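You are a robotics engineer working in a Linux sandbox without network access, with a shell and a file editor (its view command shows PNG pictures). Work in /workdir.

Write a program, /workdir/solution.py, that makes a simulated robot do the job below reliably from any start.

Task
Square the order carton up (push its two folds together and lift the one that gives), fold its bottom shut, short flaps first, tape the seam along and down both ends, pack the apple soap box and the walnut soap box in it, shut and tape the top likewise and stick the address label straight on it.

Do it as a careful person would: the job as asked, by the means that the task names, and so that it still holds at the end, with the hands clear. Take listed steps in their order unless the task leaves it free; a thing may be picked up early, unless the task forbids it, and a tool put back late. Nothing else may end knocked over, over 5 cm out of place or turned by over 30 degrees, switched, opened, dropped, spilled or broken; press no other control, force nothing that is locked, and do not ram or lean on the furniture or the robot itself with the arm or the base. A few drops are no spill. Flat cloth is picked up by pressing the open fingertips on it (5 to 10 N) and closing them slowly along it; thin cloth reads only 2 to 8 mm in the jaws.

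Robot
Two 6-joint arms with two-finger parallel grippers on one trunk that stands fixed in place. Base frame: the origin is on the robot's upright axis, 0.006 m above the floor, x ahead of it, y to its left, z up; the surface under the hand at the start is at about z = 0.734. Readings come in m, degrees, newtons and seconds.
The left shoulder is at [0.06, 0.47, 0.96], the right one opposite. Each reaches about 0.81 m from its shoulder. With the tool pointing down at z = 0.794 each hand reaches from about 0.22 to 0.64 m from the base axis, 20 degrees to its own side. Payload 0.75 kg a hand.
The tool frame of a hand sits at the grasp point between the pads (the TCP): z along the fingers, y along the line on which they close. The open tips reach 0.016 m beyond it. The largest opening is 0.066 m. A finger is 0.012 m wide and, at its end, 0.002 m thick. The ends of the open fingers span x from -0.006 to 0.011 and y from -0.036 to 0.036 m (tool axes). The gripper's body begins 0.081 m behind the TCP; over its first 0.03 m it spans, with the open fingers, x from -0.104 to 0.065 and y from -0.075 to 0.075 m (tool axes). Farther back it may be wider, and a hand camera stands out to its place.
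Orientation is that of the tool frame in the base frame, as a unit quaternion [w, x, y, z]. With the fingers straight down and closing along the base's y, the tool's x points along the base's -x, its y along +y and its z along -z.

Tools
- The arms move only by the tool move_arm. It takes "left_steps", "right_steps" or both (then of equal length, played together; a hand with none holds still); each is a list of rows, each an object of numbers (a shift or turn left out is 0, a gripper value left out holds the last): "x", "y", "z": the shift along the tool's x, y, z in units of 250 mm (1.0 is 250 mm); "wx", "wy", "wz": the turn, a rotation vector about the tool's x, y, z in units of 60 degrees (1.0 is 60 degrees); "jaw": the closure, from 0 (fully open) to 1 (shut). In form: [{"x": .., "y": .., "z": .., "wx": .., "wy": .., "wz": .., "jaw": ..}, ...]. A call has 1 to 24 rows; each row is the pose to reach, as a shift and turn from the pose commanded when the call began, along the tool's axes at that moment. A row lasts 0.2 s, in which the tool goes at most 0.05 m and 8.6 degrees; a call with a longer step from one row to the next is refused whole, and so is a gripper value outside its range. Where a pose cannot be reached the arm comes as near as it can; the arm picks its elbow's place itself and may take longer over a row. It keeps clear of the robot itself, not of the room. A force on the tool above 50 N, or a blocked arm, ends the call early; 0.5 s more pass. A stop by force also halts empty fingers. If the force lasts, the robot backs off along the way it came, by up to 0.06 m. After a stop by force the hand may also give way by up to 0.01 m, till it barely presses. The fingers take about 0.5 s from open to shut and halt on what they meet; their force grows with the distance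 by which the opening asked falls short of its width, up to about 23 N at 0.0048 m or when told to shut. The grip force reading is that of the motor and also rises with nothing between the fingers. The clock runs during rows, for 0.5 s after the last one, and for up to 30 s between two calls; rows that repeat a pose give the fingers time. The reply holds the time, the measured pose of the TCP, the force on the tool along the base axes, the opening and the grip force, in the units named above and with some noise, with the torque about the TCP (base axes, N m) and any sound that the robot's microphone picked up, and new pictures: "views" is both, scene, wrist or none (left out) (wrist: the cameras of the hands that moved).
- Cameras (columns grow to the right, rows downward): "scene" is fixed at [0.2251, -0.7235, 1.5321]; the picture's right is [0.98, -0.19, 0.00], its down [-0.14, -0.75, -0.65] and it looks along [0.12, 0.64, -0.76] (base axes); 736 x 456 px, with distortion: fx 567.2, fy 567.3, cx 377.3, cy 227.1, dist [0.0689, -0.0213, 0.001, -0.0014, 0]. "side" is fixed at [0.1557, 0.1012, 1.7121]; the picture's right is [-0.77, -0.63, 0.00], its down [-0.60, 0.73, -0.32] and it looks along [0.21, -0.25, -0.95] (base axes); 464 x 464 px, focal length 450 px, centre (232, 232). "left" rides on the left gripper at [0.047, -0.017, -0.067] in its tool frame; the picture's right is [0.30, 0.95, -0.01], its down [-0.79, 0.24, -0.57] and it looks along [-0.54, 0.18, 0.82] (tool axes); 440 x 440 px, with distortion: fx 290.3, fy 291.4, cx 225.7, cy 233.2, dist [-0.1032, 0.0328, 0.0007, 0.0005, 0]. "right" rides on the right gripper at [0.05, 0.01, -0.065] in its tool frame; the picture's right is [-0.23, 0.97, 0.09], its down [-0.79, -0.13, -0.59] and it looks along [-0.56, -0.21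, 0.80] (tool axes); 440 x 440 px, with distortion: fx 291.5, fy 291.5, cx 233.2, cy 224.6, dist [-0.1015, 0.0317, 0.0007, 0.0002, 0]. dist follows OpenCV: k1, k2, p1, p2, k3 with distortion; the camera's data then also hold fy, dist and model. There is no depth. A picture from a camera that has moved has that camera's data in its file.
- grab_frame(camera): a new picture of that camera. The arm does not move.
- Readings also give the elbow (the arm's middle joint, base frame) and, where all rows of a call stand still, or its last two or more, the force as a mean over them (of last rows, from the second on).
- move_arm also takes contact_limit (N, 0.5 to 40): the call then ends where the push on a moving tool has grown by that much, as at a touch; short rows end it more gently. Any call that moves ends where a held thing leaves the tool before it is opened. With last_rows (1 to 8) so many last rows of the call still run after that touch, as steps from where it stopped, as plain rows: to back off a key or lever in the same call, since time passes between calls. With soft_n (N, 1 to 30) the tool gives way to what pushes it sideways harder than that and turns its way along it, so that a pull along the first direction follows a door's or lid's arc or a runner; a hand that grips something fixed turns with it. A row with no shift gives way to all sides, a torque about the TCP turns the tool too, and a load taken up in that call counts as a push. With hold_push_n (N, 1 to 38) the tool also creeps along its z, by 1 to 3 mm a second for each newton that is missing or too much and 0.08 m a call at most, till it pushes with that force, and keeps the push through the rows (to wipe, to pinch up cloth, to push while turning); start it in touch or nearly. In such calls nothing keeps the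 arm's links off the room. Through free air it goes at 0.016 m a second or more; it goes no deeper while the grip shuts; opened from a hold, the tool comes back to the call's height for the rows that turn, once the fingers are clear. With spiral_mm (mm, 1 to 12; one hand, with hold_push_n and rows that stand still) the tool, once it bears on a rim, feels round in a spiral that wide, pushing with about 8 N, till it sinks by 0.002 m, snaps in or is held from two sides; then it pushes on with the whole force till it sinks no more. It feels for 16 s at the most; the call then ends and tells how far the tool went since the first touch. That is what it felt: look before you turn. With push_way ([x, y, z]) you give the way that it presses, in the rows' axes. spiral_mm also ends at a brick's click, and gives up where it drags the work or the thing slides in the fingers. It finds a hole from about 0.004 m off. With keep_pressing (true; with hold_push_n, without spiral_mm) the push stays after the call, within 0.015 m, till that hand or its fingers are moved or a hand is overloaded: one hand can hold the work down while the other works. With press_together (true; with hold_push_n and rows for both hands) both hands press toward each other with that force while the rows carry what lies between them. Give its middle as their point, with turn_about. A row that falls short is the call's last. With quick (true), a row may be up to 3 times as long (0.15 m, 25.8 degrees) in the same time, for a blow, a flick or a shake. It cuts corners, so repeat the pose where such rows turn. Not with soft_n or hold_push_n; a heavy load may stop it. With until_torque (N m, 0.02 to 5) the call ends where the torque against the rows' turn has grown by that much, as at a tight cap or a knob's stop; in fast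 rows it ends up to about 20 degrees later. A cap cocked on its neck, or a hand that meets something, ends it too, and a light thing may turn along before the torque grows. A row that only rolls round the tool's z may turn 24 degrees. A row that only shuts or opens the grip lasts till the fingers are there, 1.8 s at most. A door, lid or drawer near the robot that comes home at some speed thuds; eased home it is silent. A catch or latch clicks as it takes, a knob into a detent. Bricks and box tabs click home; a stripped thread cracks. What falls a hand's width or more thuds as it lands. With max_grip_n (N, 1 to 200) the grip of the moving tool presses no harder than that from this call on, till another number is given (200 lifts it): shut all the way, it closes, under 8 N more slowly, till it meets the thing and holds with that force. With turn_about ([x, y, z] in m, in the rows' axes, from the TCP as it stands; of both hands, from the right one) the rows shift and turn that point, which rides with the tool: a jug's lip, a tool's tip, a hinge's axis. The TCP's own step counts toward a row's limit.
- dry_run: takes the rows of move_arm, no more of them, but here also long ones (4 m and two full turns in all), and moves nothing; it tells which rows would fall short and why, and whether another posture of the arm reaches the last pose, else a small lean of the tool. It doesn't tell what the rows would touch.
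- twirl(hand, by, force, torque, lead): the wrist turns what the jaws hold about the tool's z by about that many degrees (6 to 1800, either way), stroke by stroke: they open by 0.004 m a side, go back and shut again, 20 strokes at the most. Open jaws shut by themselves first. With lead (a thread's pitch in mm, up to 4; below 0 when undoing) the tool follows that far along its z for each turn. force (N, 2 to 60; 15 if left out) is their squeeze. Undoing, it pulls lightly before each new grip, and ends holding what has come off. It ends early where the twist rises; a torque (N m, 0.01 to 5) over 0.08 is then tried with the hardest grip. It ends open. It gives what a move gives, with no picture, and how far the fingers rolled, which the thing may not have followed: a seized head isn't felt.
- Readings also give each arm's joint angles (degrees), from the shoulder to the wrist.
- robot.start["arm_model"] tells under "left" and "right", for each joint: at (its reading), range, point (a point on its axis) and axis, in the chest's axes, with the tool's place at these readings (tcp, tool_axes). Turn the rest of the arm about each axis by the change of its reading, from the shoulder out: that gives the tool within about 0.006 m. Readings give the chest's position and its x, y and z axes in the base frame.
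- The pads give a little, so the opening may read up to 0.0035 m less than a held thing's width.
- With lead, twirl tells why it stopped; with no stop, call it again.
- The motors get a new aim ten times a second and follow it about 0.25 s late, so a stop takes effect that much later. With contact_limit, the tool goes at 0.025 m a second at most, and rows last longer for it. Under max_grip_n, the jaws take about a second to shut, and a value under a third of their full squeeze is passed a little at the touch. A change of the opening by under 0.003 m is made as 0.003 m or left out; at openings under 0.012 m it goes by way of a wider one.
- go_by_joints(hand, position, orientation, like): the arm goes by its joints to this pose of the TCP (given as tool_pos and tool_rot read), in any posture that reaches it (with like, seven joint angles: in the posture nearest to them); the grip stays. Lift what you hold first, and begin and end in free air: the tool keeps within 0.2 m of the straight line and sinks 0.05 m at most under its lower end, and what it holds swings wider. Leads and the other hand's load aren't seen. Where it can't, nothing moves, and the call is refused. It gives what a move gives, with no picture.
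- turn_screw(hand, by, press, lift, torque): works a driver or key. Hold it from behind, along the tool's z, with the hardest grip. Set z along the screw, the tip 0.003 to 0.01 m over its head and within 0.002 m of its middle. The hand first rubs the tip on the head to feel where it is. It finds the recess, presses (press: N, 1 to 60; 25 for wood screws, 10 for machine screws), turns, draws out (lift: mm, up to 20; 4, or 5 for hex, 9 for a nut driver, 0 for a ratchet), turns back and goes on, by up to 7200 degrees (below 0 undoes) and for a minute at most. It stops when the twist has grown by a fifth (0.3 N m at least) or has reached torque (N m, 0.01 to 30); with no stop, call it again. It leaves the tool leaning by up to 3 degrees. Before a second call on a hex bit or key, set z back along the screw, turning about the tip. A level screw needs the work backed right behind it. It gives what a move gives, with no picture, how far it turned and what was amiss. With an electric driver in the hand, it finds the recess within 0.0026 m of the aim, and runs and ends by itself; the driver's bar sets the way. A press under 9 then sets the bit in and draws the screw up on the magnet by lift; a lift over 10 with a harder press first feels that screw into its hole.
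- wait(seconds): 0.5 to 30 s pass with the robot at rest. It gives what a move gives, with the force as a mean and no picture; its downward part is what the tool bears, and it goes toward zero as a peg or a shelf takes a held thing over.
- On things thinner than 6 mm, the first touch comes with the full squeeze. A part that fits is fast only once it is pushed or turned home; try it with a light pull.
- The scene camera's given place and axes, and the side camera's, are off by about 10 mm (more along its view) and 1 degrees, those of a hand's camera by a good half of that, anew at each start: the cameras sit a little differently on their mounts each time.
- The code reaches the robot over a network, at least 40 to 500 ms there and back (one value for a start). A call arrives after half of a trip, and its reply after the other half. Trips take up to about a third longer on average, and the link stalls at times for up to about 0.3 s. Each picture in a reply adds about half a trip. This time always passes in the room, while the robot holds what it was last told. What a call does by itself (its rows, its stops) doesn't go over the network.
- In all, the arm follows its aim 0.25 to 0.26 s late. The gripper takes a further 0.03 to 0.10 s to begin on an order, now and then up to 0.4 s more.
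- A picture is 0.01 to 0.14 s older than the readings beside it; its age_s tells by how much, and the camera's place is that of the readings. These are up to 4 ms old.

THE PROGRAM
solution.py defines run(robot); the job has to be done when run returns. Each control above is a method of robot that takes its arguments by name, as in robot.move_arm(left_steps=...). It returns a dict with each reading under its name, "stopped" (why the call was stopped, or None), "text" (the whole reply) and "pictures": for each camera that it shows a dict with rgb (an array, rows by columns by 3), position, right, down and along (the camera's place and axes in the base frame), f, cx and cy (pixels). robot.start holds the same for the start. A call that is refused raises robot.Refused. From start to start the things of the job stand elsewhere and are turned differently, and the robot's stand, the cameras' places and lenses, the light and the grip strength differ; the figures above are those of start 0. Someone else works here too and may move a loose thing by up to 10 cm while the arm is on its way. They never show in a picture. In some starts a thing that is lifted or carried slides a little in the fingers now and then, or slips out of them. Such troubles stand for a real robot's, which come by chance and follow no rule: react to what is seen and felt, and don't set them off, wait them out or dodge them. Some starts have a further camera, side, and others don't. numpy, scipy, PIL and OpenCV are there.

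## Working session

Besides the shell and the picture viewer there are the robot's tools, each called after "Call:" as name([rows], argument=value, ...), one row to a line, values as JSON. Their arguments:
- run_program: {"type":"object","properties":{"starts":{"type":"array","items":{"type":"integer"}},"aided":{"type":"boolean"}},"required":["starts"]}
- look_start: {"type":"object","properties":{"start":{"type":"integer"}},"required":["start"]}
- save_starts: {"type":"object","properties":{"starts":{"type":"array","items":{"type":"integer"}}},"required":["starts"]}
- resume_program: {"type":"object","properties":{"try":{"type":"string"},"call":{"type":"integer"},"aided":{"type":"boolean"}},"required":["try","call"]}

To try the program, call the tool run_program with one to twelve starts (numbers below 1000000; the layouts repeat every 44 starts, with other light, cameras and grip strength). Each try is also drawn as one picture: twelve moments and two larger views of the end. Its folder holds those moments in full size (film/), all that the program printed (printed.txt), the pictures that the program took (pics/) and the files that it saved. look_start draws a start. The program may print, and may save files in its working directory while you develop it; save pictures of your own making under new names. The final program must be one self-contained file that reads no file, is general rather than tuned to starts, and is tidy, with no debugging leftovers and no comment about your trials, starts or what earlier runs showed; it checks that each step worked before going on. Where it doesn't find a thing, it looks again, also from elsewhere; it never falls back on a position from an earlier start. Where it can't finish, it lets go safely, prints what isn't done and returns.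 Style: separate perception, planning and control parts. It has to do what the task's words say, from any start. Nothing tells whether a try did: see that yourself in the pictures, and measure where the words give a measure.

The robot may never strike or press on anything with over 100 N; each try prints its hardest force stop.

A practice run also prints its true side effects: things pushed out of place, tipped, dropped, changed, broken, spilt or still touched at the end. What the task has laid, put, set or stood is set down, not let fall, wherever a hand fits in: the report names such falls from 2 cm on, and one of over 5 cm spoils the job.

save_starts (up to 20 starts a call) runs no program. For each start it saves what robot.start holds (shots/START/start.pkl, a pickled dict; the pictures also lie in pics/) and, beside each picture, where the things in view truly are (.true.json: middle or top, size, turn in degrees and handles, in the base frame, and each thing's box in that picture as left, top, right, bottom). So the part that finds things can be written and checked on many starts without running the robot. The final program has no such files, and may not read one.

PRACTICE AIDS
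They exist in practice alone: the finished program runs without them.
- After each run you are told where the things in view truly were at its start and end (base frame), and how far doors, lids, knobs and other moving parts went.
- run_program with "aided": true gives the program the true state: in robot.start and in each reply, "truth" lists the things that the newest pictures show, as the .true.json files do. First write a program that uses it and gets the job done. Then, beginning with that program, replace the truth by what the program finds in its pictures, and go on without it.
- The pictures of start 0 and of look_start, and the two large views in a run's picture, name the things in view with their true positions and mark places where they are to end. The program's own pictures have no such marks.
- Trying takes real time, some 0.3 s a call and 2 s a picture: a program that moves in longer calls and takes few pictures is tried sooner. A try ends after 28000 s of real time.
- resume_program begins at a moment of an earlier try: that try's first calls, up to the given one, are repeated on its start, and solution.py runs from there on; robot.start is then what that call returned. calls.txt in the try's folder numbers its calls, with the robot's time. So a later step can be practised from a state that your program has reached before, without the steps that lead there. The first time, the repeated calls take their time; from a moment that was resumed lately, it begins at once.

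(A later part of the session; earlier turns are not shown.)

```bash
cd /workdir && cat src/40_things.py src/60_planning.py
```

```text
# ======================================================================================
# Perception: models of the things
# ======================================================================================

class Thing:
    """A thing on the table: x, y and yaw tell where, table how high the table is."""

    local_outline, local_solids, tint, cost = None, None, None, 0.0

    def __init__(self, x, y, yaw, table):
        self.x, self.y, self.yaw, self.table = x, y, yaw, table

    def changed(self, **values):
        other = copy.copy(self)
        vars(other).update(values)
        return other

    @property
    def place(self):
        return np.array([self.x, self.y, self.table])

    @property
    def T(self):
        return pose(self.place, spin(2, np.radians(self.yaw)))

    def moved(self, by, turn=0.0):
        return self.changed(x=self.x + by[0], y=self.y + by[1], yaw=self.yaw + turn)

    def outline(self):
        return self.local_outline.at(self.T)

    def solids(self):
        return self.local_solids.at(self.T)

    def patches(self):
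        """Points at which the thing shows its tint."""
        solids = self.solids()
        return np.concatenate([Boxes(solids.T, solids.half * part).corners() for part in (0.85, 0.65)]).reshape(-1, 3)


LENGTH, WIDTH, HEIGHT, FLAP, CARD = 0.22, 0.15, 0.101, 0.075, 0.004
SHORT, LONG = (1, 3), (0, 2)
HINGES = np.array([HEIGHT / 2, HEIGHT / 2 - CARD] * 2)
WALLS = np.array([LENGTH, WIDTH] * 2)
PANELS = np.array([(w / 2, CARD / 2, h) for w, h in zip(WALLS, HINGES)] + [(w / 2 - 0.003, CARD / 2, FLAP / 2) for w in WALLS] * 2)


class Carton(Thing):
    """The carton, standing. Its own x runs along the seam and its z up.

    Walls 0 to 3 face -y, +x, +y and -x. corner is the angle between walls (90 when square), flap0 to flap3 tell how
    far the upper flaps are folded in, and below how far the lower ones are (0, or 90 when shut).
    """

    tint = (-0.36, -0.08), (-0.62, -0.16), (3.9, 9)
    edges = [Outline.box(half, 0.0105) for half in PANELS]
    local_outline = Outline.joined(edges)
    panel_of = np.repeat(np.arange(12), [len(e.points) for e in edges])
    corner, below, flap0, flap1, flap2, flap3, taped = 90.0, 0.0, 0.0, 0.0, 0.0, 0.0, False

    def folded(self, flaps=SHORT + LONG, angle=90.0):
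        return self.changed(**{f"flap{k}": angle for k in flaps})

    @property
    def flaps(self):
        return np.array([self.flap0, self.flap1, self.flap2, self.flap3])

    @property
    def middle(self):
        """The frame in the middle of the four walls."""
        return self.T @ pose((HEIGHT / 2 + (CARD / 2 if self.below else FLAP)) * UP)

    def walls(self):
        """Frames in the middle of the walls, with y inward."""
        side, turned = WIDTH / 2 * heading(self.corner), np.radians([0, self.corner, 180, 180 + self.corner])
        return self.middle @ pose([-side, LENGTH / 2 * X, side, -LENGTH / 2 * X], spin(2, turned)) @ pose(-CARD / 2 * Y)

    def hinges(self):
        """Frames in the middle of the upper flaps' creases, with x along them and y inward."""
        return self.walls() @ pose(np.outer(HINGES, UP))

    def solids(self):
        walls = self.walls()
        upper = walls @ pose(np.outer(HINGES, UP), spin(0, -np.radians(self.flaps))) @ pose(FLAP / 2 * UP)
        lower = walls @ pose(np.outer(-HINGES, UP), spin(0, np.radians(self.below))) @ pose(-FLAP / 2 * UP)
        return Boxes(np.concatenate([walls, upper, lower]), PANELS)

    def outline(self):
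        """The panels' edges; where one panel runs on flat into the next, the edge faces nowhere."""
        T, local = self.solids().T[self.panel_of], self.local_outline
        R = np.swapaxes(T[:, :3, :3], 1, 2)
        rim, wall, level = local.faces.sum(1), self.panel_of % 4, self.panel_of // 4
        bend = np.where((level == 1) & (rim[:, 2] == 1) & self.taped, 0, 90.0)
        bend = np.where(rim[:, 2] == np.choose(level, [1, -1, 9]), abs(self.flaps[wall]), bend)
        bend = np.where(rim[:, 2] == np.choose(level, [-1, 9, 1]), self.below, bend)
        bend = np.where((level == 0) & (rim[:, 0] == (-1) ** wall), self.corner, bend)
        return Outline((local.points[:, None] @ R)[:, 0] + T[:, :3, 3], (local.along[:, None] @ R)[:, 0],
                       local.faces @ R * (bend > 20)[:, None, None])


class LyingCarton(Carton):
    """The carton lying on wall 0, flat or opened up. x and y tell where that wall's middle is, and yaw points to the
    fold that lifts. Its "upper" flaps are the bottom's."""

    corner = 2.0
    size, hold = (LENGTH + WIDTH, HEIGHT + 2 * FLAP, 0.011), (WIDTH / 2, 0, 0)  # while it is flat

    @property
    def middle(self):
        return self.T @ pose(CARD * UP, spin(0, np.pi / 2)) @ pose(WIDTH / 2 * heading(self.corner))


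class Unexplored(Thing):
    """The space that things may fill, as long as they have not been found."""

    local_solids = Boxes.spanning((0.2, 1, -1, 1, 0, 0.09), (0.6, 1, -0.7, 0.4, 0, 0.29))


class Soap(Thing):
    """A soap box; size is its extent along its own x and y and upward."""

    tints = {"apple": ((-0.07, 0.35), (-1.0, -0.3), (3.9, 9)), "walnut": ((-0.42, -0.14), (0.17, 0.6), (3.5, 9))}
    size = (0.08, 0.054, 0.03)
    hold, drag = (0, 0, 0.015), 0.0  # where the fingertips take it to put it aside, and what pull that needs
    breadth, gap, squeeze, weight = 0.054, OPEN, 12, 1.0  # between the fingers, shut and open; in newtons

    def solids(self):
        return Boxes((self.T @ pose(self.size[2] / 2 * UP))[None], np.array([self.size]) / 2)

    def outline(self):
        box = self.solids()
        return Outline.box(box.half[0], 0.005).at(box.T[0])


class Feeder(Thing):
    """The label feeder; the label sticks out along its -y."""

    tint = (-0.16, 0.12), (-0.12, 0.16), (0, 9)
    top, label_front = 0.0755, -0.083
    local_solids = Boxes.spanning((-0.0595, 0.0595, -0.049, 0.058, 0, 0.073), (-0.038, 0.038, -0.083, -0.049, 0.0735, 0.075))
    local_outline = Outline.joined([Outline.box(local_solids.half[0], 0.007).at(local_solids.T[0]), Outline.polygon(
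        [(-0.038, -0.083, 0.0755), (0.038, -0.083, 0.0755), (0.038, 0.031, 0.0755), (-0.038, 0.031, 0.0755)], 0.006)])

    def patches(self):
        """On its grey top and the white label."""
        return apply(self.T, [(x, y, self.top) for x in spread(0.05, 0.025) for y in spread(0.04, 0.02)])


class Label(Thing):
    """The address label. table is the height of its middle; it slopes down along its y, and droops to one side."""

    tint = (-0.14, 0.1), (-0.15, 0.12), (4.9, 9)
    length, slope, droop = 0.114, 0.0, 0.0
    local_solids = Boxes.spanning((-0.038, 0.038, -0.057, 0.057, -0.001, -0.0002))
    local_outline = Outline.polygon([(-0.038, -0.057, 0), (0.038, -0.057, 0), (0.038, 0.057, 0), (-0.038, 0.057, 0)], 0.004)

    @property
    def T(self):
        return super().T @ pose(R=rotation(X, -self.slope) @ rotation(Y, self.droop))


class Leaflet(Thing):
    """The instruction sheet, which leans back along its y."""

    tint = (-0.12, 0.1), (-0.15, 0.12), (4.9, 9)
    sheet = pose((0, -0.0965, 0), spin(0, np.radians(62.5)))
    local_solids = Boxes.spanning((-0.21, 0.21, 0, 0.297, -0.004, 0)).at(sheet)
    local_outline = Outline.polygon([(-0.21, 0, 0), (0.21, 0, 0), (0.21, 0.297, 0), (-0.21, 0.297, 0)], 0.012).at(sheet)


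class Gun(Thing):
    """The tape gun, lying on its side plate. Its x runs from the handle's end to the roller."""

    tint = (-3, -0.7), (-0.9, 0.3), (0, 9)
    roll, roller = np.array([(0.0393, 0.0104, 0.029), (0.141, -0.049, 0.029)])
    hold, drag = (-0.05, -0.0173, 0.018), 3.0
    breadth, gap, squeeze, weight = 0.022, 0.05, 200, 3.5
    handle = Boxes.spanning((-0.152, -0.022, -0.0285, -0.0061, 0.015, 0.041))
    local_solids = (Boxes(pose(roll - 0.003 * UP, spin(2, np.radians([0, 60, 120]))), np.array([(0.047, 0.027, 0.025)] * 3))
                    + handle + Boxes.spanning((0.11, 0.152, -0.06, -0.022, 0, 0.053)))
    local_outline = Outline.joined([Outline.circle(roll + 0.0235 * UP, 0.0535, 40), Outline.circle(roll + 0.0245 * UP, 0.0371, 36),
                                    Outline.circle(roll + 0.028 * UP, 0.0138, 10), Outline.circle(roller + 0.027 * UP, 0.0125, 10),
                                    Outline.box(handle.half[0], 0.006).at(handle.T[0])])

    def patches(self):
        """On the red handle and the red hub."""
        return Outline.joined([Outline.line((-0.145, -0.0175, 0.035), (-0.05, -0.0175, 0.035), 8),
                               Outline.circle(self.roll + 0.025 * UP, 0.022, 8)]).at(self.T).points


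class HeldGun(Gun):
    """The tape gun in the hand. The tool holds its handle at x and aside, y above the side plate, leaning back by yaw."""

    tool, aside = np.eye(4), -0.0173

    def __init__(self, yaw):
        self.x, self.y, self.yaw = -0.038, 0.029, yaw

    @property
    def grip(self):
        return pose((self.x, self.aside, self.y), axes(leaning(-X, self.yaw), -Y))

    @property
    def T(self):
        return self.tool @ inverse(self.grip)


# ======================================================================================
# Planning: motions, the choice among them, and ways through free air
# ======================================================================================

JOINT_COST = np.array([1.0, 1.0, 1.0, 0.6, 0.7, 0.6])
ROOM_WALLS = Boxes.spanning((0.82, 1, -1.2, 1, 0.5, 2), (-0.5, 1, 0.6, 0.8, 0.5, 2))


def headroom(q):
    """How many degrees the joints are from their limits and the arm from full stretch."""
    room = np.minimum((q - LIMITS[:, 0]).min(-1), (LIMITS[:, 1] - q).min(-1))
    return np.nan_to_num(np.minimum(np.degrees(room), np.degrees(q[..., 2]) - 24), nan=-99)


class Motion:
    """What one hand or both are to do, as a series of keys in one or more phases.

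    A key holds, for each hand, its pose T, its opening and the force with which it pushes; the pace at which the key
    is approached (step and turn for a row, least number of rows); and work, the thing that is handled, as boxes.
    """

    def __init__(self, hands, T, gap, work=Boxes(), force=0.0, cost=0.0):
        self.hands = (hands,) if isinstance(hands, str) else tuple(hands)
        self.keys, self.phase, self.cost, self.breadth = [], 0, cost, 0.0
        self.q, self.make, self.choice, self.grip, self.load, self.around = None, None, None, None, {}, Boxes()
        self.to(T, gap, force, work)

    def to(self, T=None, gap=None, force=None, work=None, step=0.02, turn=6, rows=1, carry=False):
        """Go on to a further key; what is left out stays as it was. With carry, the work moves with the first hand."""
        count, last = len(self.hands), self.keys[-1] if self.keys else None
        T = last.T if T is None else np.reshape(T, (count, 4, 4))
        gap = last.gap if gap is None else np.broadcast_to(gap, count)
        force = last.force if force is None else np.broadcast_to(force, (count, 3))
        work = last.work if work is None else work
        way = steps(last.T, T, 0.04, 20) if last else [T]
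        for part, poses in zip(np.arange(1, len(way) + 1) / len(way), way):
            self.keys.append(SimpleNamespace(
                T=poses, gap=gap, force=force if part == 1 else last.force + part * (force - last.force), phase=self.phase,
                work=work.at(poses[0] @ inverse(last.T[0])) if carry else work, step=step, turn=turn, rows=rows))
        return self

    def by(self, shift, **how):
        return self.to(shifted(self.keys[-1].T, shift), **how)

    def then(self):
        """Begin the next phase."""
        self.phase += 1
        return self

    def end_of(self, phase):
        """A motion that goes straight to where this phase ends."""
        other = copy.copy(self)
        other.keys = [key for key in self.keys if key.phase == phase][-1:]
        return other

    def series(self, name):
        return np.array([getattr(key, name) for key in self.keys])

    def gaps(self):
        """The openings, which are no narrower than what is held."""
        return np.maximum(self.series("gap"), self.breadth)

    def work(self):
        return Boxes(np.array([key.work.T for key in self.keys]), self.keys[0].work.half)


def alternatives(make, *things, **choices):
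    """The motions that make gives for these things, for every combination of the choices."""
    for values in product(*choices.values()):
        choice = dict(zip(choices, values))
        motion = make(*things, **choice)
        if motion:
            motion.make, motion.choice = make, choice
            yield motion


def only(choice):
    """A choice that has been made, in the form of choices."""
    return {name: [value] for name, value in choice.items()}


def path_over(nodes, free):
    """A free path from the first posture to the second by way of the others, whose links are checked only when needed."""
    def line(i, j):
        return np.linspace(nodes[i], nodes[j], int(np.degrees(np.linalg.norm(nodes[j] - nodes[i])) / 3) + 2)

    @lru_cache(None)
    def linked(i, j):
        return free(line(i, j)).all()

    cost = (((nodes[:, None] - nodes) * JOINT_COST) ** 2).sum(2) + 0.01
    for _ in range(150):
        onward, way = shortest_path(cost, "D", indices=1, return_predecessors=True)[1], [0]
        if onward[0] < 0:
            break
        while way[-1] != 1 and linked(way[-1], onward[way[-1]]):
            way.append(onward[way[-1]])
        if way[-1] == 1:
            path, i = [nodes[:1]], 0
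            while i != 1:
                j = next(j for j in way[::-1] if linked(i, j))
                path, i = path + [line(i, j)[1:]], j
            return np.vstack(path)
        cost[way[-1], onward[way[-1]]] = cost[onward[way[-1]], way[-1]] = np.inf
    return None


class Planner:
    """Chooses among motions, and finds ways to them, that keep the arms clear of the room, the things and each other."""

    def __init__(self, arms, things):
        self.arms, self.things = arms, things
        self.random = np.random.default_rng(0)
        self.table_edge = None

    def on_table(self, points):
        """How far all the points lie inside the table's edge."""
        return apply(inverse(self.table_edge), points)[..., 0].min()

    def furniture(self, without=()):
        return sum((thing.solids() for name, thing in self.things.items() if name not in without), STAND + ROOM_WALLS)

    def obstacles(self, moving, without=()):
        table = Boxes.spanning((0, 1, -1.2, 1, 0.5, self.things["carton"].table))
        return sum((self.arms.boxes(hand) for hand in HANDS if hand not in (*moving, *without)), self.furniture(without) + table)

    def postures(self, motion):
        """Choose how each wrist is bent. Gives the cost of that, which is infinite where the arm can't follow."""
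        T, total = motion.series("T"), 0.0
        motion.q = []
        for k, hand in enumerate(motion.hands):
            both = [self.arms.models[hand].backward(T[:, k], flipped) for flipped in (False, True)]
            costs = [np.inf, np.inf]
            for flipped, q in enumerate(both):
                room, jump = headroom(q).min(), abs(np.diff(q, axis=0)).max(initial=0)
                if room > 3 and jump < 0.9:
                    travel = np.linalg.norm((q[0] - self.arms.goal[hand]) * JOINT_COST)
                    costs[flipped] = 0.05 * max(15 - room, 0) + max(jump - 0.5, 0) + 0.15 * travel
            flipped = int(costs[1] < costs[0])
            motion.q.append(both[flipped])
            total += min(costs)
        return total

    def tightness(self, motion, obstacles, furniture, margin):
        """The cost of the narrow places on a motion, which is infinite where it would hit something."""
        gaps, count = motion.gaps(), len(motion.hands)
        work, load = motion.work(), {**self.arms.load, **motion.load}
        whole, bodies = ([self.arms.models[hand].boxes(motion.q[k], gaps[:, k], tips, load[hand] if tips or not len(work.half) else Boxes())
                          for k, hand in enumerate(motion.hands)] for tips in (True, False))
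        room = min(min(bodies[k].clearance(obstacles).min(), whole[k].clearance(furniture + motion.around).min()) for k in range(count))
        if count == 2 and room > margin:
            room = min(room, whole[0].clearance(whole[1]).min() - 0.005)
        if room < margin:
            return np.inf
        near = min(body.clearance(work, 0.02).min() for body in bodies)
        swept = work.clearance(furniture, 0.03)
        if near < 0 or swept.min() < min(0.008, swept[0] - 0.002):
            return np.inf
        return 40 * max(margin + 0.025 - room, 0) + 60 * max(0.012 - near, 0) + 40 * (0.03 - swept.min())

    def feasible(self, motions, without=(), margin=0.005, only_better=False):
        """The motions that can be done, with their costs completed; the things named don't count as obstacles."""
        obstacles = {hands: self.obstacles(hands, without) for hands in (HANDS[:1], HANDS[1:], HANDS)}
        furniture, best = self.furniture(without), np.inf
        for motion in sorted(motions, key=lambda motion: motion.cost):
            if motion.cost < best:
                motion.cost += self.postures(motion)
            if motion.cost < best:
                motion.cost += self.tightness(motion, obstacles[motion.hands], furniture, margin)
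            if motion.cost < best:
                best = motion.cost if only_better else best
                yield motion

    def options(self, name, thing, make, **choices):
        """The alternatives of a motion. Where each hand has its styles, only the best of either hand are paired."""
        if isinstance(choices.get("styles", [{}])[0], dict):
            yield from alternatives(make, thing, **choices)
            return
        styles = choices.pop("styles")
        for values in product(*choices.values()):
            choice, best = {key: [value] for key, value in zip(choices, values)}, []
            for hand in HANDS:
                alone = alternatives(make, thing, styles=[{hand: style} for style in styles] * all(best), **choice)
                best.append([motion.choice["styles"] for motion in sorted(self.feasible(alone, (name, *HANDS)), key=lambda m: m.cost)[:4]])
            yield from alternatives(make, thing, styles=[{**left, **right} for left, right in product(*best)], **choice)

    def best(self, motions, without=(), margin=0.005):
        return min(self.feasible(motions, without, margin, only_better=True), key=lambda motion: motion.cost, default=None)

    def best_on(self, name, thing, margin=0.005, **skill):
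        """The best motion on a thing, if there is one, given that a hand that isn't needed is out of the way."""
        return self.best(self.options(name, thing, **skill), (name, *HANDS), margin)

    def choose(self, purpose, motions, without=(), margin=0.005):
        motion = self.best(motions, without, margin)
        if not motion:
            raise Trouble("no way to " + purpose)
        return motion

    def swept(self, motion, work=True):
        """The space that arms and work take up, key by key."""
        arms = zip(motion.hands, motion.q, motion.gaps().T)
        return sum((self.arms.models[hand].boxes(q, gap, load=motion.load.get(hand, Boxes())) for hand, q, gap in arms),
                   motion.work() if work else Boxes())

    def given(self, **things):
        """A planner for which these things are there, or are so."""
        other = copy.copy(self)
        other.things = dict(self.things, **things)
        return other

    def without(self, *names):
        other = copy.copy(self)
        other.things = {name: thing for name, thing in self.things.items() if name not in names}
        return other

    def keeping_clear(self, zone):
        """A planner that also avoids a swept space."""
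        boxes = Boxes(zone.T.reshape(-1, 4, 4), np.tile(zone.half, (len(zone.T), 1)))
        return self.given(zone=Thing(0, 0, 0, 0).changed(local_solids=boxes))

    def route(self, hand, goal, gap):
        """A path in joint space: straight if that is free, else over a random road map, with less margin if need be."""
        model, obstacles = self.arms.models[hand], self.obstacles([hand])
        ends = np.array([self.arms.goal[hand], goal])

        def room(q):
            return model.boxes(q, gap, load=self.arms.load[hand]).clearance(obstacles)

        def free(q):
            away = np.linalg.norm((q[:, None] - ends) * JOINT_COST, axis=2)
            return room(q) >= np.minimum(margin, (room_at_ends - 0.003 + margin * away).min(1))

        room_at_ends = room(ends)
        for count, margin in ((0, 0.035), (200, 0.035), (500, 0.025), (800, 0.015)):
            along = np.clip(self.random.uniform(-0.5, 1.5, (count, 1)) + self.random.normal(0, 0.2, (count, 6)), 0, 1)
            aside = self.random.normal([0, -0.6, -0.1, 0, 0, 0], [0.5, 0.3, 0.35, 0.4, 0.5, 0.3], (count, 6)) * (0.8 + count / 700)
            lifts = pose(self.random.normal(UP, 0.5, (count // 6, 3)) * self.random.uniform(0.02, 0.3, (count // 6, 1)))
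            nodes = np.vstack([ends[0] + (goal - ends[0]) * along + self.random.uniform(0, 1, (count, 1)) * aside,
                               *(model.backward(lifts @ model.forward(q), q[4] < -model.offsets[4]) for q in ends)])
            nodes = np.vstack([ends, nodes[headroom(nodes) > 4]])
            path = path_over(nodes[free(nodes)], free)
            if path is not None:
                return path
        raise Trouble(f"no free way for the {hand} arm")

    def retreat(self, hand):
        """A short, straight motion that gains the hand as much room as it can."""
        T, model = self.arms.target(hand), self.arms.models[hand]
        ways = unit([-T[:3, 2], *product((-1, 0, 1), (-1, 0, 1), (0.2, 1, 3))])
        q = model.backward(shifted(T, np.multiply.outer((0.01, 0.03, 0.06), ways)), self.arms.flipped(hand))
        room = model.boxes(np.nan_to_num(q), self.arms.opening(hand), load=self.arms.load[hand]).clearance(self.obstacles([hand]))
        gains = np.where(headroom(q) > 0, room, -1).sum(0) + 0.005 * ways[:, 2]
        return self.arms.here(hand).by(0.06 * ways[gains.argmax()], step=0.008)

    def viewpoints(self, hand, mount, target, distances, slant=0.5, count=150, way=-UP):
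        """Poses from which the hand's camera looks at the target, past its fingers and roughly this way."""
        for _ in range(count):
            sight = unit(self.random.normal(0, slant, 3) * [1, 1, 0] + way)
            camera = pose(target - sight * self.random.uniform(*distances), axes(sight, heading(self.random.uniform(0, 360))))
            yield Motion(hand, camera @ pose(R=spin(0, -0.15)) @ inverse(mount), OPEN, cost=0.6 * np.linalg.norm(sight - way) / slant)
```

```bash
cd /workdir && cat src/65_skills.py src/66_skills2.py
```

```text
# ======================================================================================
# Planning: the motions of the job
# ======================================================================================

def tool_at(point, R, aside=0.0):
    """The tool's pose when the point lies at its fingertips, so far aside along its y."""
    return pose(point - R @ [0, aside, TIP], R)


def leaning(toward, degrees):
    """The direction of fingers that point down while the hand leans this way."""
    return -UP * cos(degrees) - toward * sin(degrees)


def backed(T, distance):
    return T @ pose(-distance * UP)


def moving(thing, hand, side, lean, goal, height, tilt=0, turn=0, along=0.0):
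    """The fingers take a soap box, or the tape gun's handle, across its width, so far along from the usual place.

    The hand leans toward its shoulder; it may also tilt across, and stand turned against the thing, which then gives way.
    Phases: down to it; over to the goal; up again.
    """
    ahead, across = (axis * np.sign(axis @ (Arm(hand).shoulder - thing.place)) for axis in thing.T[:3, :2].T)
    spot = apply(thing.T, thing.hold) + along * ahead
    grasp, twisted = tool_at(spot, axes(leaning(ahead, lean) - across * sin(tilt), side * across)), about(spot, UP, turn)
    there, pull = goal.T @ inverse(thing.T) @ grasp, thing.drag * unit(goal.place - thing.place + 1e-9)
    cost = goal.cost + 0.005 * abs(lean) + 0.05 * (abs(tilt) + abs(turn)) + 15 * abs(along) + 15 * height
    motion = Motion(hand, shifted(twisted @ grasp, 0.05 * UP), thing.gap, thing.solids(), cost=cost)
    motion.breadth = thing.breadth
    motion.to(twisted @ grasp, work=thing.solids().at(twisted), step=0.012).then().by(height * UP, gap=0, force=pull, step=0.012, carry=True)
    motion.to(shifted(there, height * UP), step=0.008 if thing.drag else 0.02, carry=True).to(there, force=0, step=0.008, carry=True)
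    return motion.then().by(0.05 * UP, gap=thing.gap)


MOVING_GUN = dict(make=moving, hand=["right"], side=(1, -1), lean=(0, 15, 30, -15), tilt=(0, -10), height=[0.002])
MOVING_SOAP_PLAINLY = dict(make=moving, hand=["left"], side=(1, -1), lean=(0, 20, 35), height=[0.008])
MOVING_SOAP = dict(MOVING_SOAP_PLAINLY, hand=HANDS, lean=(0, 20, 35, 50, -25), tilt=(0, 10, -10, -20), turn=(0, 15, -15), along=(0, 0.022, -0.022))


def dragging(thing, styles, goal):
    """Shut fingertips press on the flat carton, or on a soap box, and draw it along the table to the goal.

    A hand's style tells how far toward its own end it presses and how far aside, its lean toward the shoulder, and its
    roll. Phases: down; draw; off.
    """
    touch, cost = [], goal.cost
    for hand, (part, aside, lean, roll) in styles.items():
        spot = apply(thing.T, (thing.hold[0] + Arm(hand).sign * part * thing.size[0] / 2, aside, thing.size[2]))
        toward = unit((Arm(hand).shoulder - spot) * [1, 1, 0])
        touch.append(tool_at(spot, axes(leaning(toward, lean), roll * toward)))
        cost += 0.005 * abs(lean) + 2 * abs(aside) + 2 * thing.size[0] * (1 - part)
    there = goal.T @ inverse(thing.T) @ touch
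    motion = Motion(styles, shifted(touch, 0.04 * UP), 0, thing.solids(), cost=cost).by(-0.03 * UP, step=0.012).then()
    motion.to(touch, step=0.005).to(force=2 * unit((there - touch)[:, :3, 3] + 1e-9) - 8 * UP, rows=4)
    return motion.to(there, step=0.008, turn=2, carry=True).then().to(force=0, rows=5).by(0.05 * UP)


DRAGGING_CARTON = dict(make=dragging, styles=list(product((0.85, 0.4, 0), (0, -0.09, 0.09), (10, 30, 48), (1, -1))))
DRAGGING_SOAP = dict(make=dragging, styles=[{hand: (0, 0, *style)} for hand, *style in product(HANDS, (-25, 0, 25, 48), (1, -1))])


def squaring(carton, along, lean, swing, roll, raised=0.0):
    """The left fingertips stop the one fold while a pad of the right hand pushes the other toward it and lifts it.

    The pad pushes on the cut edge of the upper wall, where the flat carton gives. When the walls stand upright, the other
    finger bears on top, so that the table holds the carton and the left hand can make way, and draws them far over:
    they spring back to about square. Phases: down beside the folds; push and lift a little; on to the end; ease off and go.
    """
    u, v = carton.T[:3, :2].T
    out, upright, widest = rotation(UP, swing) @ -u, 91, max(lean, 44 + 0.2 * swing)

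    def key(corner, hard=1.0, clear=0.0, above=0.0, away=0 * UP, on_top=None):
        wider = np.interp(corner, (45, 85), (0, widest - lean))  # the left hand leans out, and moves in to gain room for it
        now = carton.moved((0.003 * wider - 0.005) * u).changed(corner=corner)
        stop = now.place + along * v - (LENGTH / 2 + 0.003) * u + (0.001 + above) * UP + away
        fold = now.place + along * v + (LENGTH / 2 + WIDTH * cos(corner) + clear) * u + (CARD + WIDTH * sin(corner) + above) * UP
        if on_top:
            tilt, gap = on_top
            right = tool_at(fold + CARD * UP - 0.052 * u, axes(leaning(u, tilt), -u), gap / 2)
            push, lift = (np.interp(corner, (upright, 100, 110, 135), newtons) for newtons in ((2, 0.5, 0, -0.5), (-15, -13, -8, -6)))
        else:
            gap = np.interp(corner, (40, 80), (OPEN, 0.054))
            right = tool_at(fold + (0.0004 + raised) * UP, axes(leaning(u, 20), -u), -gap / 2)
            push = np.interp(corner + 2 * carton.corner, (14, 24, 34, 64), (16, 8, 5, 3))
            lift = np.interp(corner, (20, 30, 60), (2, 1, -0.5))
        down = np.interp(corner, (10, 30, 50), (8, 4, 0)) * (not above)
        return dict(T=[tool_at(stop, axes(leaning(out, lean + wider), roll * out)), right], gap=(0, gap), work=now.solids(),
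                    force=[(0.6 * hard * push * u - down * UP) * (not away.any()), hard * (lift * UP - push * u)])

    motion = Motion(HANDS, **key(carton.corner, 0, 0.015, 0.05), cost=10 * abs(along) + 0.03 * abs(lean - 39) + 0.015 * swing)
    motion.to(**key(carton.corner, 0, 0.015, away=0.004 * UP), step=0.01).then().to(**key(carton.corner, 0, 0.015), rows=3)
    motion.to(**key(carton.corner, 0.25), rows=6).to(**key(carton.corner), rows=7)
    for corner in (5, 10, 20, 30, 40):
        motion.to(**key(max(corner, carton.corner)), step=0.005)
    motion.then()
    for corner in np.linspace(max(50, carton.corner), upright, 4):
        motion.to(**key(corner), step=0.008, turn=3)
    motion.to(**key(upright, 0.6, on_top=(4, 0.054)), rows=5).to(**key(upright, on_top=(4, OPEN)), rows=3)
    for away, step in ((0.012 * (UP - u), 0.004), (0.16 * UP - 0.09 * u, 0.03)):
        motion.to(**key(upright, away=away, on_top=(0, OPEN)), step=step)
    for corner in np.linspace(upright, 138, 6):
        motion.to(**key(corner, away=away, on_top=(0, OPEN)), step=0.007)
    motion.then()
    for part in np.linspace(0.8, 0, 5):
        motion.to(**key(80 + 55 * part, 0.1 + 0.7 * part, away=away, on_top=(0, OPEN)), step=0.012)
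    return motion.by([0 * UP, 0.06 * UP], force=0)


SQUARING = dict(make=squaring, along=(0, -0.03, 0.03), lean=(37, 30, 45), swing=(0, 20), roll=(1, -1))


def wall_for(hand, carton, walls):
    """Of two opposite walls, the one on this hand's side."""
    return max(walls, key=lambda wall: carton.walls()[wall, 1, 1] * Arm(hand).sign)


def handling(carton, styles, goal, turn=0, height=0.0, higher=0.0):
    """The open fingertips squeeze the end walls and bring the carton to the goal: along the table, or else lifted to a
    height and turned over about the line between them.

    A hand's style is the slant of the line through its two fingertips, and its tilt about that line at the start and
    at the end; tilted by more than some 15 degrees, fingertips still push, but don't grip.
    Phases: squeeze; lift; turn; set down; off.
    """
    slack = 0.0
    if isinstance(carton, LyingCarton):  # the squeeze brings leaning walls upright
        slack, carton = 0.8 * WIDTH * abs(cos(carton.corner)), carton.changed(corner=90)
    middle, place, axis, solids, grips = carton.middle[:3, 3], goal.middle[:3, 3], seam_of(carton)[1], carton.solids(), []
    wanted = (0.1 + goal.table - np.array([middle[2], place[2]])).clip(0, (0.018, 0.012) if turn else (0.027, 0))
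    for hand, (slant, *tilts) in styles.items():  # off the middle of the wall, where the hand would be too near the table
        raised = (wanted + (0, higher * (1 - 0.5 * abs(sin(slant))))) @ [UP, UP @ rotation(axis, turn)]
        wall = shifted(carton.walls()[wall_for(hand, carton, SHORT)], raised)
        grips.append((wall @ pose(-0.004 * Y, spin(1, np.radians(slant)) @ axes(Y, X)), tilts))
    swivel = azimuth(seam_of(goal)[1]) - azimuth(axis)

    def key(part, above=0.0, clear=0.0, high=0.0):
        turned_over = about(middle, UP, part * swivel) @ about(middle, axis, part * turn)
        lift = carton.table + max(above - solids.at(turned_over).corners()[..., 2].min(), high - middle[2])
        moved, T = shifted(turned_over, part * (place - middle) * [1, 1, 0] + lift * UP), []
        for grip, tilts in grips:
            tilt = np.interp(part, (0, 1), tilts)
            T.append(moved @ backed(backed(grip, clear + 0.007 * abs(sin(tilt))) @ pose(R=spin(1, np.radians(tilt))), TIP))
        return dict(T=T, force=[(moved @ grip)[:3, 2] * (0 if clear else 12 if turn else 9) for grip, _ in grips], work=solids.at(moved))

    cost = goal.cost + height + 10 * higher + sum((first ** 2 + last ** 2) / 3000 + 0.3 * abs(sin(slant)) for slant, first, last in styles.values())
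    motion = Motion(styles, gap=0.056 if turn else OPEN, **key(0, clear=0.025 + slack), cost=cost)
    motion.to(**key(0, clear=0.003), step=0.01).to(**key(0), rows=6).to(rows=2).then()
    above = 0.025 * bool(turn)
    motion.to(**key(0, above), step=0.005).then()
    for part in np.linspace(0, 1, abs(turn) // 20 + 3):
        motion.to(**key(part, above, high=height), step=0.01, turn=4 if turn else 2.5)
    motion.then().to(**key(1, above), step=0.01).to(**key(1, 0.001), step=0.004).then()
    return motion.to(**key(1, clear=0.002), rows=6).to(**key(1, clear=0.025), step=0.012)


LIFTING = dict(make=handling, styles=list(product((0, 40, 140, 180, 220, 320), (-9, 9), (-9, 9))), height=(0.15, 0.21))
STANDING_UP = dict(LIFTING, turn=[90], higher=(0, 0.028))
PUSHING = dict(make=handling, styles=[(slant, way * first, way * last) for slant, way in product(np.add.outer((0, 180), spread(30, 15)).flat, (1, -1))
                                      for first, last in product((12, 33, 52), repeat=2)])


def shoving(carton, far, lean, roll):
    """The right fingertips push the lying carton to the left by its end wall. Phases: down; push; off."""
    u, v = carton.T[:3, :2].T
    touch = tool_at(carton.place + (LENGTH / 2 + 0.008) * u + 0.04 * UP, axes(leaning(u, lean), roll * v))
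    motion = Motion("right", shifted(touch, 0.04 * (UP + u)), OPEN, carton.solids()).by(-0.04 * UP).then().to(touch, step=0.008)
    return motion.by(-far * u, step=0.008, carry=True).then().by(0.03 * u).by(0.04 * UP)


SHOVING = dict(make=shoving, lean=(35, 45, 55), roll=(1, -1))


def folding(carton, styles, flaps, hard=1.0):
    """A hand lays its outer pad on a flap and folds it in. The other one does the same with the opposite flap, or else
    backs that wall up with its shut fingers.

    The short flaps are pressed far into the carton, so that they spring back to level. A hand's style is its roll, and
    its lean outward and along the crease. Phases: down; begin to fold; fold; ease off.
    """
    short, gap = flaps[0] in SHORT, 0.034

    def key(angle, part=1.0, clear=0.0, above=0.0):
        T, forces, gaps = [], [], []
        bend = max(angle, min(*carton.flaps[list(flaps)], 85))
        lever = np.interp(bend, (100, 140), (0.05, 0.037)) if short else 0.054
        for hand, (roll, lean, sideways) in styles.items():
            wall = wall_for(hand, carton, SHORT if short else LONG)
            crease, inward, _, hinge = carton.hinges()[wall, :3].T
            onto, along = cos(bend) * inward - sin(bend) * UP, sin(bend) * inward + cos(bend) * UP
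            force = part * hard * (0.2 if short else 0.36) / lever * (onto - 0.45 * cos(bend) * along * (len(flaps) == 1))
            if wall in flaps:
                spot, lean = hinge + lever * along - (0.003 + clear) * onto, np.interp(bend, (100, 140), (lean, 2))
            else:
                spot, force = hinge + (0.012 if carton.flaps[wall] < 10 else -0.02) * UP - (0.006 + clear) * inward, max(force @ inward, 0) * inward
            R = rotation(np.cross(UP, crease) * np.sign(crease @ Y) * -Arm(hand).sign, sideways) @ axes(leaning(-inward, lean), roll * inward)
            gaps.append(gap * (wall in flaps))
            T.append(tool_at(spot + above * UP, R, -roll * gaps[-1] / 2))
            forces.append(force)
        return dict(T=T, force=forces, gap=gaps, work=carton.folded(flaps, bend).solids())

    motion = Motion(styles, **key(0, 0, 0.012, 0.05), cost=sum(0.01 * (lean + abs(sideways)) for _, lean, sideways in styles.values()))
    motion.to(**key(0, 0, 0.012), step=0.012).then().to(**key(0, 0), rows=3).to(**key(10), rows=5).to(**key(25), rows=3).then()
    for angle in range(30, 101 if short else 91, 10):
        motion.to(**key(angle), rows=2)
    if short:
        gap = 0.016
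        for angle in (110, 125, 140, 152):
            motion.to(**key(angle), rows=3)
    motion.then()
    for angle, part in ((135, 0.6), (115, 0.3), (90, 0)) if short else ((70, 0.4), (52, 0)):
        motion.to(**key(angle, part), rows=3)
    return motion.to(**key(angle, 0, 0.008)).by(0.055 * UP)


FOLDING = {SHORT: dict(make=folding, flaps=[SHORT], styles=list(product((1, -1), (20, 28), (0, -8, 8)))),
           **{(flap,): dict(make=folding, flaps=[(flap,)], styles=list(product((1, -1), (15, 30, 40), (0, 15, 30, 40)))) for flap in range(4)}}


def seam_of(carton):
    """The middle of the shut carton's top, and the way along its seam to the left."""
    return carton.middle[:3, 3] + (HEIGHT + CARD) / 2 * UP, carton.T[:3, 0] * np.sign(carton.T[1, 0])


def holding(carton, along, aside, lean, swing, roll):
    """The left fingertips press the carton's top down: astride the seam, or aside from it. Phases: on; off."""
    top, ahead = seam_of(carton)
    out = rotation(UP, -swing) @ ahead
    touch = tool_at(top + along * ahead + aside * np.cross(ahead, UP) + 0.007 * UP, axes(leaning(out, lean), roll * np.cross(out, UP)))
    motion = Motion("left", shifted(touch, (0.03 if aside else 0.075) * UP), 0.034 if aside else OPEN, carton.folded().solids(), cost=0.005 * lean)
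    for angle in () if aside else (48, 60, 75):
        motion.to(shifted(touch, 0.058 * cos(angle) * UP), 2 * (WIDTH / 2 - 0.058 * sin(angle)), -10 * UP * (angle > 50), step=0.008, rows=3)
    motion.to(touch, 0.034, step=0.008).to(force=-17 * UP, rows=4).then()
    return motion.to(force=0, rows=3).by(0.04 * UP, step=0.012)


HOLDING_ASTRIDE = dict(make=holding, along=[0.065], aside=[0], lean=(25, 37), swing=[0], roll=(1, -1))
HOLDING_ASIDE = dict(make=holding, along=(0, 0.03, 0.06), aside=[0.06], lean=(30, 40), swing=(70, 90, 110), roll=(1, -1))


def taking(thing, hand, grip, height, turn=0, cost=0.0):
    """The jaws may stand turned a little against the thing, which then gives way. Phases: down to it; up."""
    grasp = thing.T @ grip
    twisted = about(grasp[:3, 3], UP, turn)
    motion = Motion(hand, shifted(twisted @ grasp, min(height, 0.07) * UP), thing.gap, thing.solids()[:3], cost=cost + 0.05 * abs(turn))
    motion.grip, motion.breadth = grip, thing.breadth
    return motion.to(twisted @ grasp, step=0.012).then().by(height * UP, gap=0, step=0.008, carry=True)


def laying(thing, hand, grip):
    """Phases: down onto the table; up without it."""
    grasp = thing.T @ grip
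    motion = Motion(hand, shifted(grasp, 0.05 * UP), 0, cost=thing.cost)
    motion.load[hand] = thing.solids().at(inverse(grasp)).grown(-0.008)
    return motion.to(shifted(grasp, 0.015 * UP), step=0.012).to(grasp, step=0.004).then().by(0.06 * UP, gap=thing.gap, step=0.012)


def taking_gun(gun, lean, turn):
    return taking(gun, "right", HeldGun(lean).grip, 0.1, turn, 0.2 * abs(lean - 42))


def taping(carton, held, first, last, pull=1.2, firm=5.5):
    """The roller starts on one end wall, goes up it, along the seam and down the other end wall, where the tape is cut.

    The handle's slope (from level and ahead) goes from first to last; pull is the force that unwinds the tape, and firm
    presses it on. The arm is so soft that the roller would leap over the edges, were it not eased off there.
    Phases: onto the wall and a little way up; over the edge; along a part of the seam; on and over the edge; down; cut; off.
    """
    (top, ahead), end, grip, solids = seam_of(carton), LENGTH / 2 + CARD, held.grip, carton.folded().solids()
    depth = 0.045 if carton.below else 0.052  # the top's tape stops short of the bottom's

    def key(along, down, facing, slope, press=0.0, drag=pull, clear=0.0):
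        def direction(degrees):
            return cos(degrees) * ahead + sin(degrees) * UP

        R = axes(np.cross(UP, ahead), direction(slope + 90))
        gun = pose(top + along * ahead - down * UP + (0.0125 + clear) * direction(facing) - R @ Gun.roller, R)
        return dict(T=gun @ grip, force=drag * direction(facing - 90) - press * direction(facing), work=solids)

    motion = Motion("right", gap=0, **key(-end, depth, 180, first, 0, 0, 0.03), cost=0.1 * (abs(first - 90) + abs(last - 28)))
    motion.load["right"] = held.solids()
    motion.to(**key(-end, depth, 180, first, 0, 0), step=0.008).to(**key(-end, depth, 180, first, firm, 0), rows=6).to(rows=2)
    motion.to(**key(-end, depth - 0.014, 180, first, firm), rows=4).then()
    motion.to(**key(-end, 0.014, 180, first, firm), step=0.006).to(**key(-end, 0.003, 180, first, 1.5), rows=6)
    motion.to(**key(0.005 - end, -0.002, 135, first, 0.5), rows=5).to(**key(0.008 - end, -0.002, 90, first), rows=4)
    motion.to(**key(0.022 - end, -0.001, 90, first), rows=4).then()
    motion.to(**key(0.024 - end, 0, 90, first, firm), rows=5).to(**key(-0.02, 0, 90, 85, firm + 1), step=0.008).then()
    for part in np.arange(1, 9) / 8:
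        motion.to(**key(-0.02 + part * (end + 0.005), 0, 90, 85 + part * (last - 85), firm + 0.8 - part), rows=3)
    motion.to(**key(end, 0, 90, last, 2), rows=5).to(**key(end, 0, 60, last, 1), rows=4).to(**key(end + 0.005, 0.011, 35, last), rows=5).then()
    motion.to(**key(end, 0.008, 0, last, 0.5), rows=4).to(**key(end, 0.014, 0, last, 2), rows=4)
    motion.to(**key(end, 0.022, 0, last, firm), rows=4).to(**key(end, depth, 0, last, firm), step=0.006).then()
    for slope in (35, 42, 49, 56):
        motion.to(**key(end, depth, 0, slope, 4.5, 0), turn=2)
    return motion.then().to(**key(end, depth, 0, 56, 0, 0, 0.022), step=0.005).by(0.06 * UP)


TAKING_GUN = dict(make=taking_gun, lean=(42, 35), turn=(0, 7, -7))
TAPING = dict(make=taping, first=(90, 84), last=(28, 34))
PACKING_GRIP = pose((-0.024, 0, 0.027), axes(leaning(X, 12), -Y))  # high and near one end, so that the hand has room in the carton
PACKING_LOAD = Soap(0, 0, 0, 0).solids().at(inverse(PACKING_GRIP))


def taking_soap(soap, end):
    return taking(soap, "left", pose(R=rotation(UP, end)) @ PACKING_GRIP, 0.05)


def packing(carton, hand, slot, side, tilt, entry):
    """The hand leans across the carton and sets the soap down beside its middle. Phases: down; out."""
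    ahead = seam_of(carton)[1]
    across = np.cross(UP, ahead)

    def key(tilt, above):
        T = pose(R=rotation(across, tilt) @ axes(leaning(side * across, 30), side * np.cross(across, UP)))
        soap = PACKING_LOAD.at(T)
        low = np.r_[soap.T[0, :2, 3], soap.corners()[..., 2].min()]
        return shifted(T, carton.place + 0.031 * slot * ahead - 0.021 * side * across + (1.3 * CARD + above) * UP - low)

    way = [key(entry * -Arm(hand).sign, HEIGHT + FLAP + 0.015), key(-tilt * slot, 0.085), key(-tilt * slot, 0)]
    motion = Motion(hand, way[0], 0, cost=0.04 * tilt + 0.005 * entry)
    motion.load[hand], motion.around = PACKING_LOAD.grown(-0.01), carton.solids().grown(-0.002)
    motion.to(way[1], step=0.012, turn=4).to(way[2], step=0.007).then()
    return motion.to(way[1], OPEN, step=0.01).to(way[0], step=0.015)


TAKING_SOAP = dict(make=taking_soap, end=(0, 180))
PACKING = dict(make=packing, side=(1, -1), tilt=(6, 14), entry=(0, 15, 30))


PINCH = 0.014  # how much of the label's length is between the fingers
SAG = 12  # by how many degrees it hangs down from them


def label_grip(swing, roll):
    """The tool's pose on the label, in a frame at the pinched end whose y runs along the label and whose z is its face."""
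    return tool_at((0.03 * sin(swing), PINCH - 0.004 * abs(sin(swing)), 0), axes(heading(90 + swing), roll * UP))


def taking_label(feeder, hand, bend, swing, roll):
    """The fingers come round the label's free end, which they bend up as they shut. Phases: in; up."""
    front = pose((0, Feeder.label_front, Feeder.top + 0.001))
    pinch = feeder.T @ about(apply(front, (PINCH + 0.002) * Y), X, -bend) @ front @ label_grip(swing, roll)
    motion = Motion(hand, shifted(pinch, -0.025 * feeder.T[:3, 1]), 0.04, feeder.solids()[:1], cost=0.03 * bend + 0.01 * abs(swing))
    motion.to(pinch, step=0.006).then().by(0.03 * UP + 0.006 * feeder.T[:3, 1], gap=0, step=0.005)
    return motion.by(0.035 * UP + 0.018 * feeder.T[:3, 1], step=0.005).by(0.05 * UP, step=0.008)


def laying_label(carton, hand, grip, way, bend):
    """The label's free end comes down first, and the rest is lowered after it. Phases: down; fingers off."""
    top, ahead = seam_of(carton)

    def key(height):
        span = np.sqrt(Label.length ** 2 - min(1.1 * height, Label.length * sin(bend + SAG)) ** 2)
        return pose(top - way * ahead * (span - Label.length / 2) + height * UP, axes(UP, way * ahead) @ rotation(X, -bend)) @ grip

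    motion = Motion(hand, key(0.125), 0, carton.solids(), cost=0.02 * abs(bend - 40))
    for height in (0.085, 0.07, 0.055, 0.04, 0.028):
        motion.to(key(height), step=0.005)
    motion.then().by(0.004 * UP, gap=0.016, rows=4)
    return motion.to(backed(motion.keys[-1].T[0], 0.04), step=0.005).by(0.04 * UP)


def pressing(carton, hand, spots, lean, toward, roll):
    """The fingertips dab the top to either side of the seam, at spots (along it, apart). Phases: all but lifting off; off."""
    top, ahead = seam_of(carton)
    R = axes(leaning(toward * ahead, lean), roll * np.cross(ahead, UP))
    motion = Motion(hand, tool_at(top + spots[0][0] * ahead + 0.05 * UP, R), spots[0][1], carton.solids(), cost=0.03 * abs(lean - 22))
    for k, (along, gap) in enumerate(spots):
        motion.to(tool_at(top + along * ahead + 0.012 * UP, R), gap, step=0.012).by(-0.01 * UP, rows=2).to(force=-7 * UP, rows=3).to(rows=2)
        if k == len(spots) - 1:
            motion.then()
        motion.by(0.008 * UP, force=0, rows=3)
    return motion.by(0.04 * UP)


TAKING_LABEL = dict(make=taking_label, hand=["left"], bend=(20, 27, 35, 50), swing=(-50, -25, 0, 25), roll=(1, -1))
LAYING_LABEL = dict(make=laying_label, hand=["left"], way=(1, -1), bend=(30, 40, 50))
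PRESSING = dict(make=pressing, lean=(5, 22, 32), toward=(1, -1), roll=(1, -1))
```

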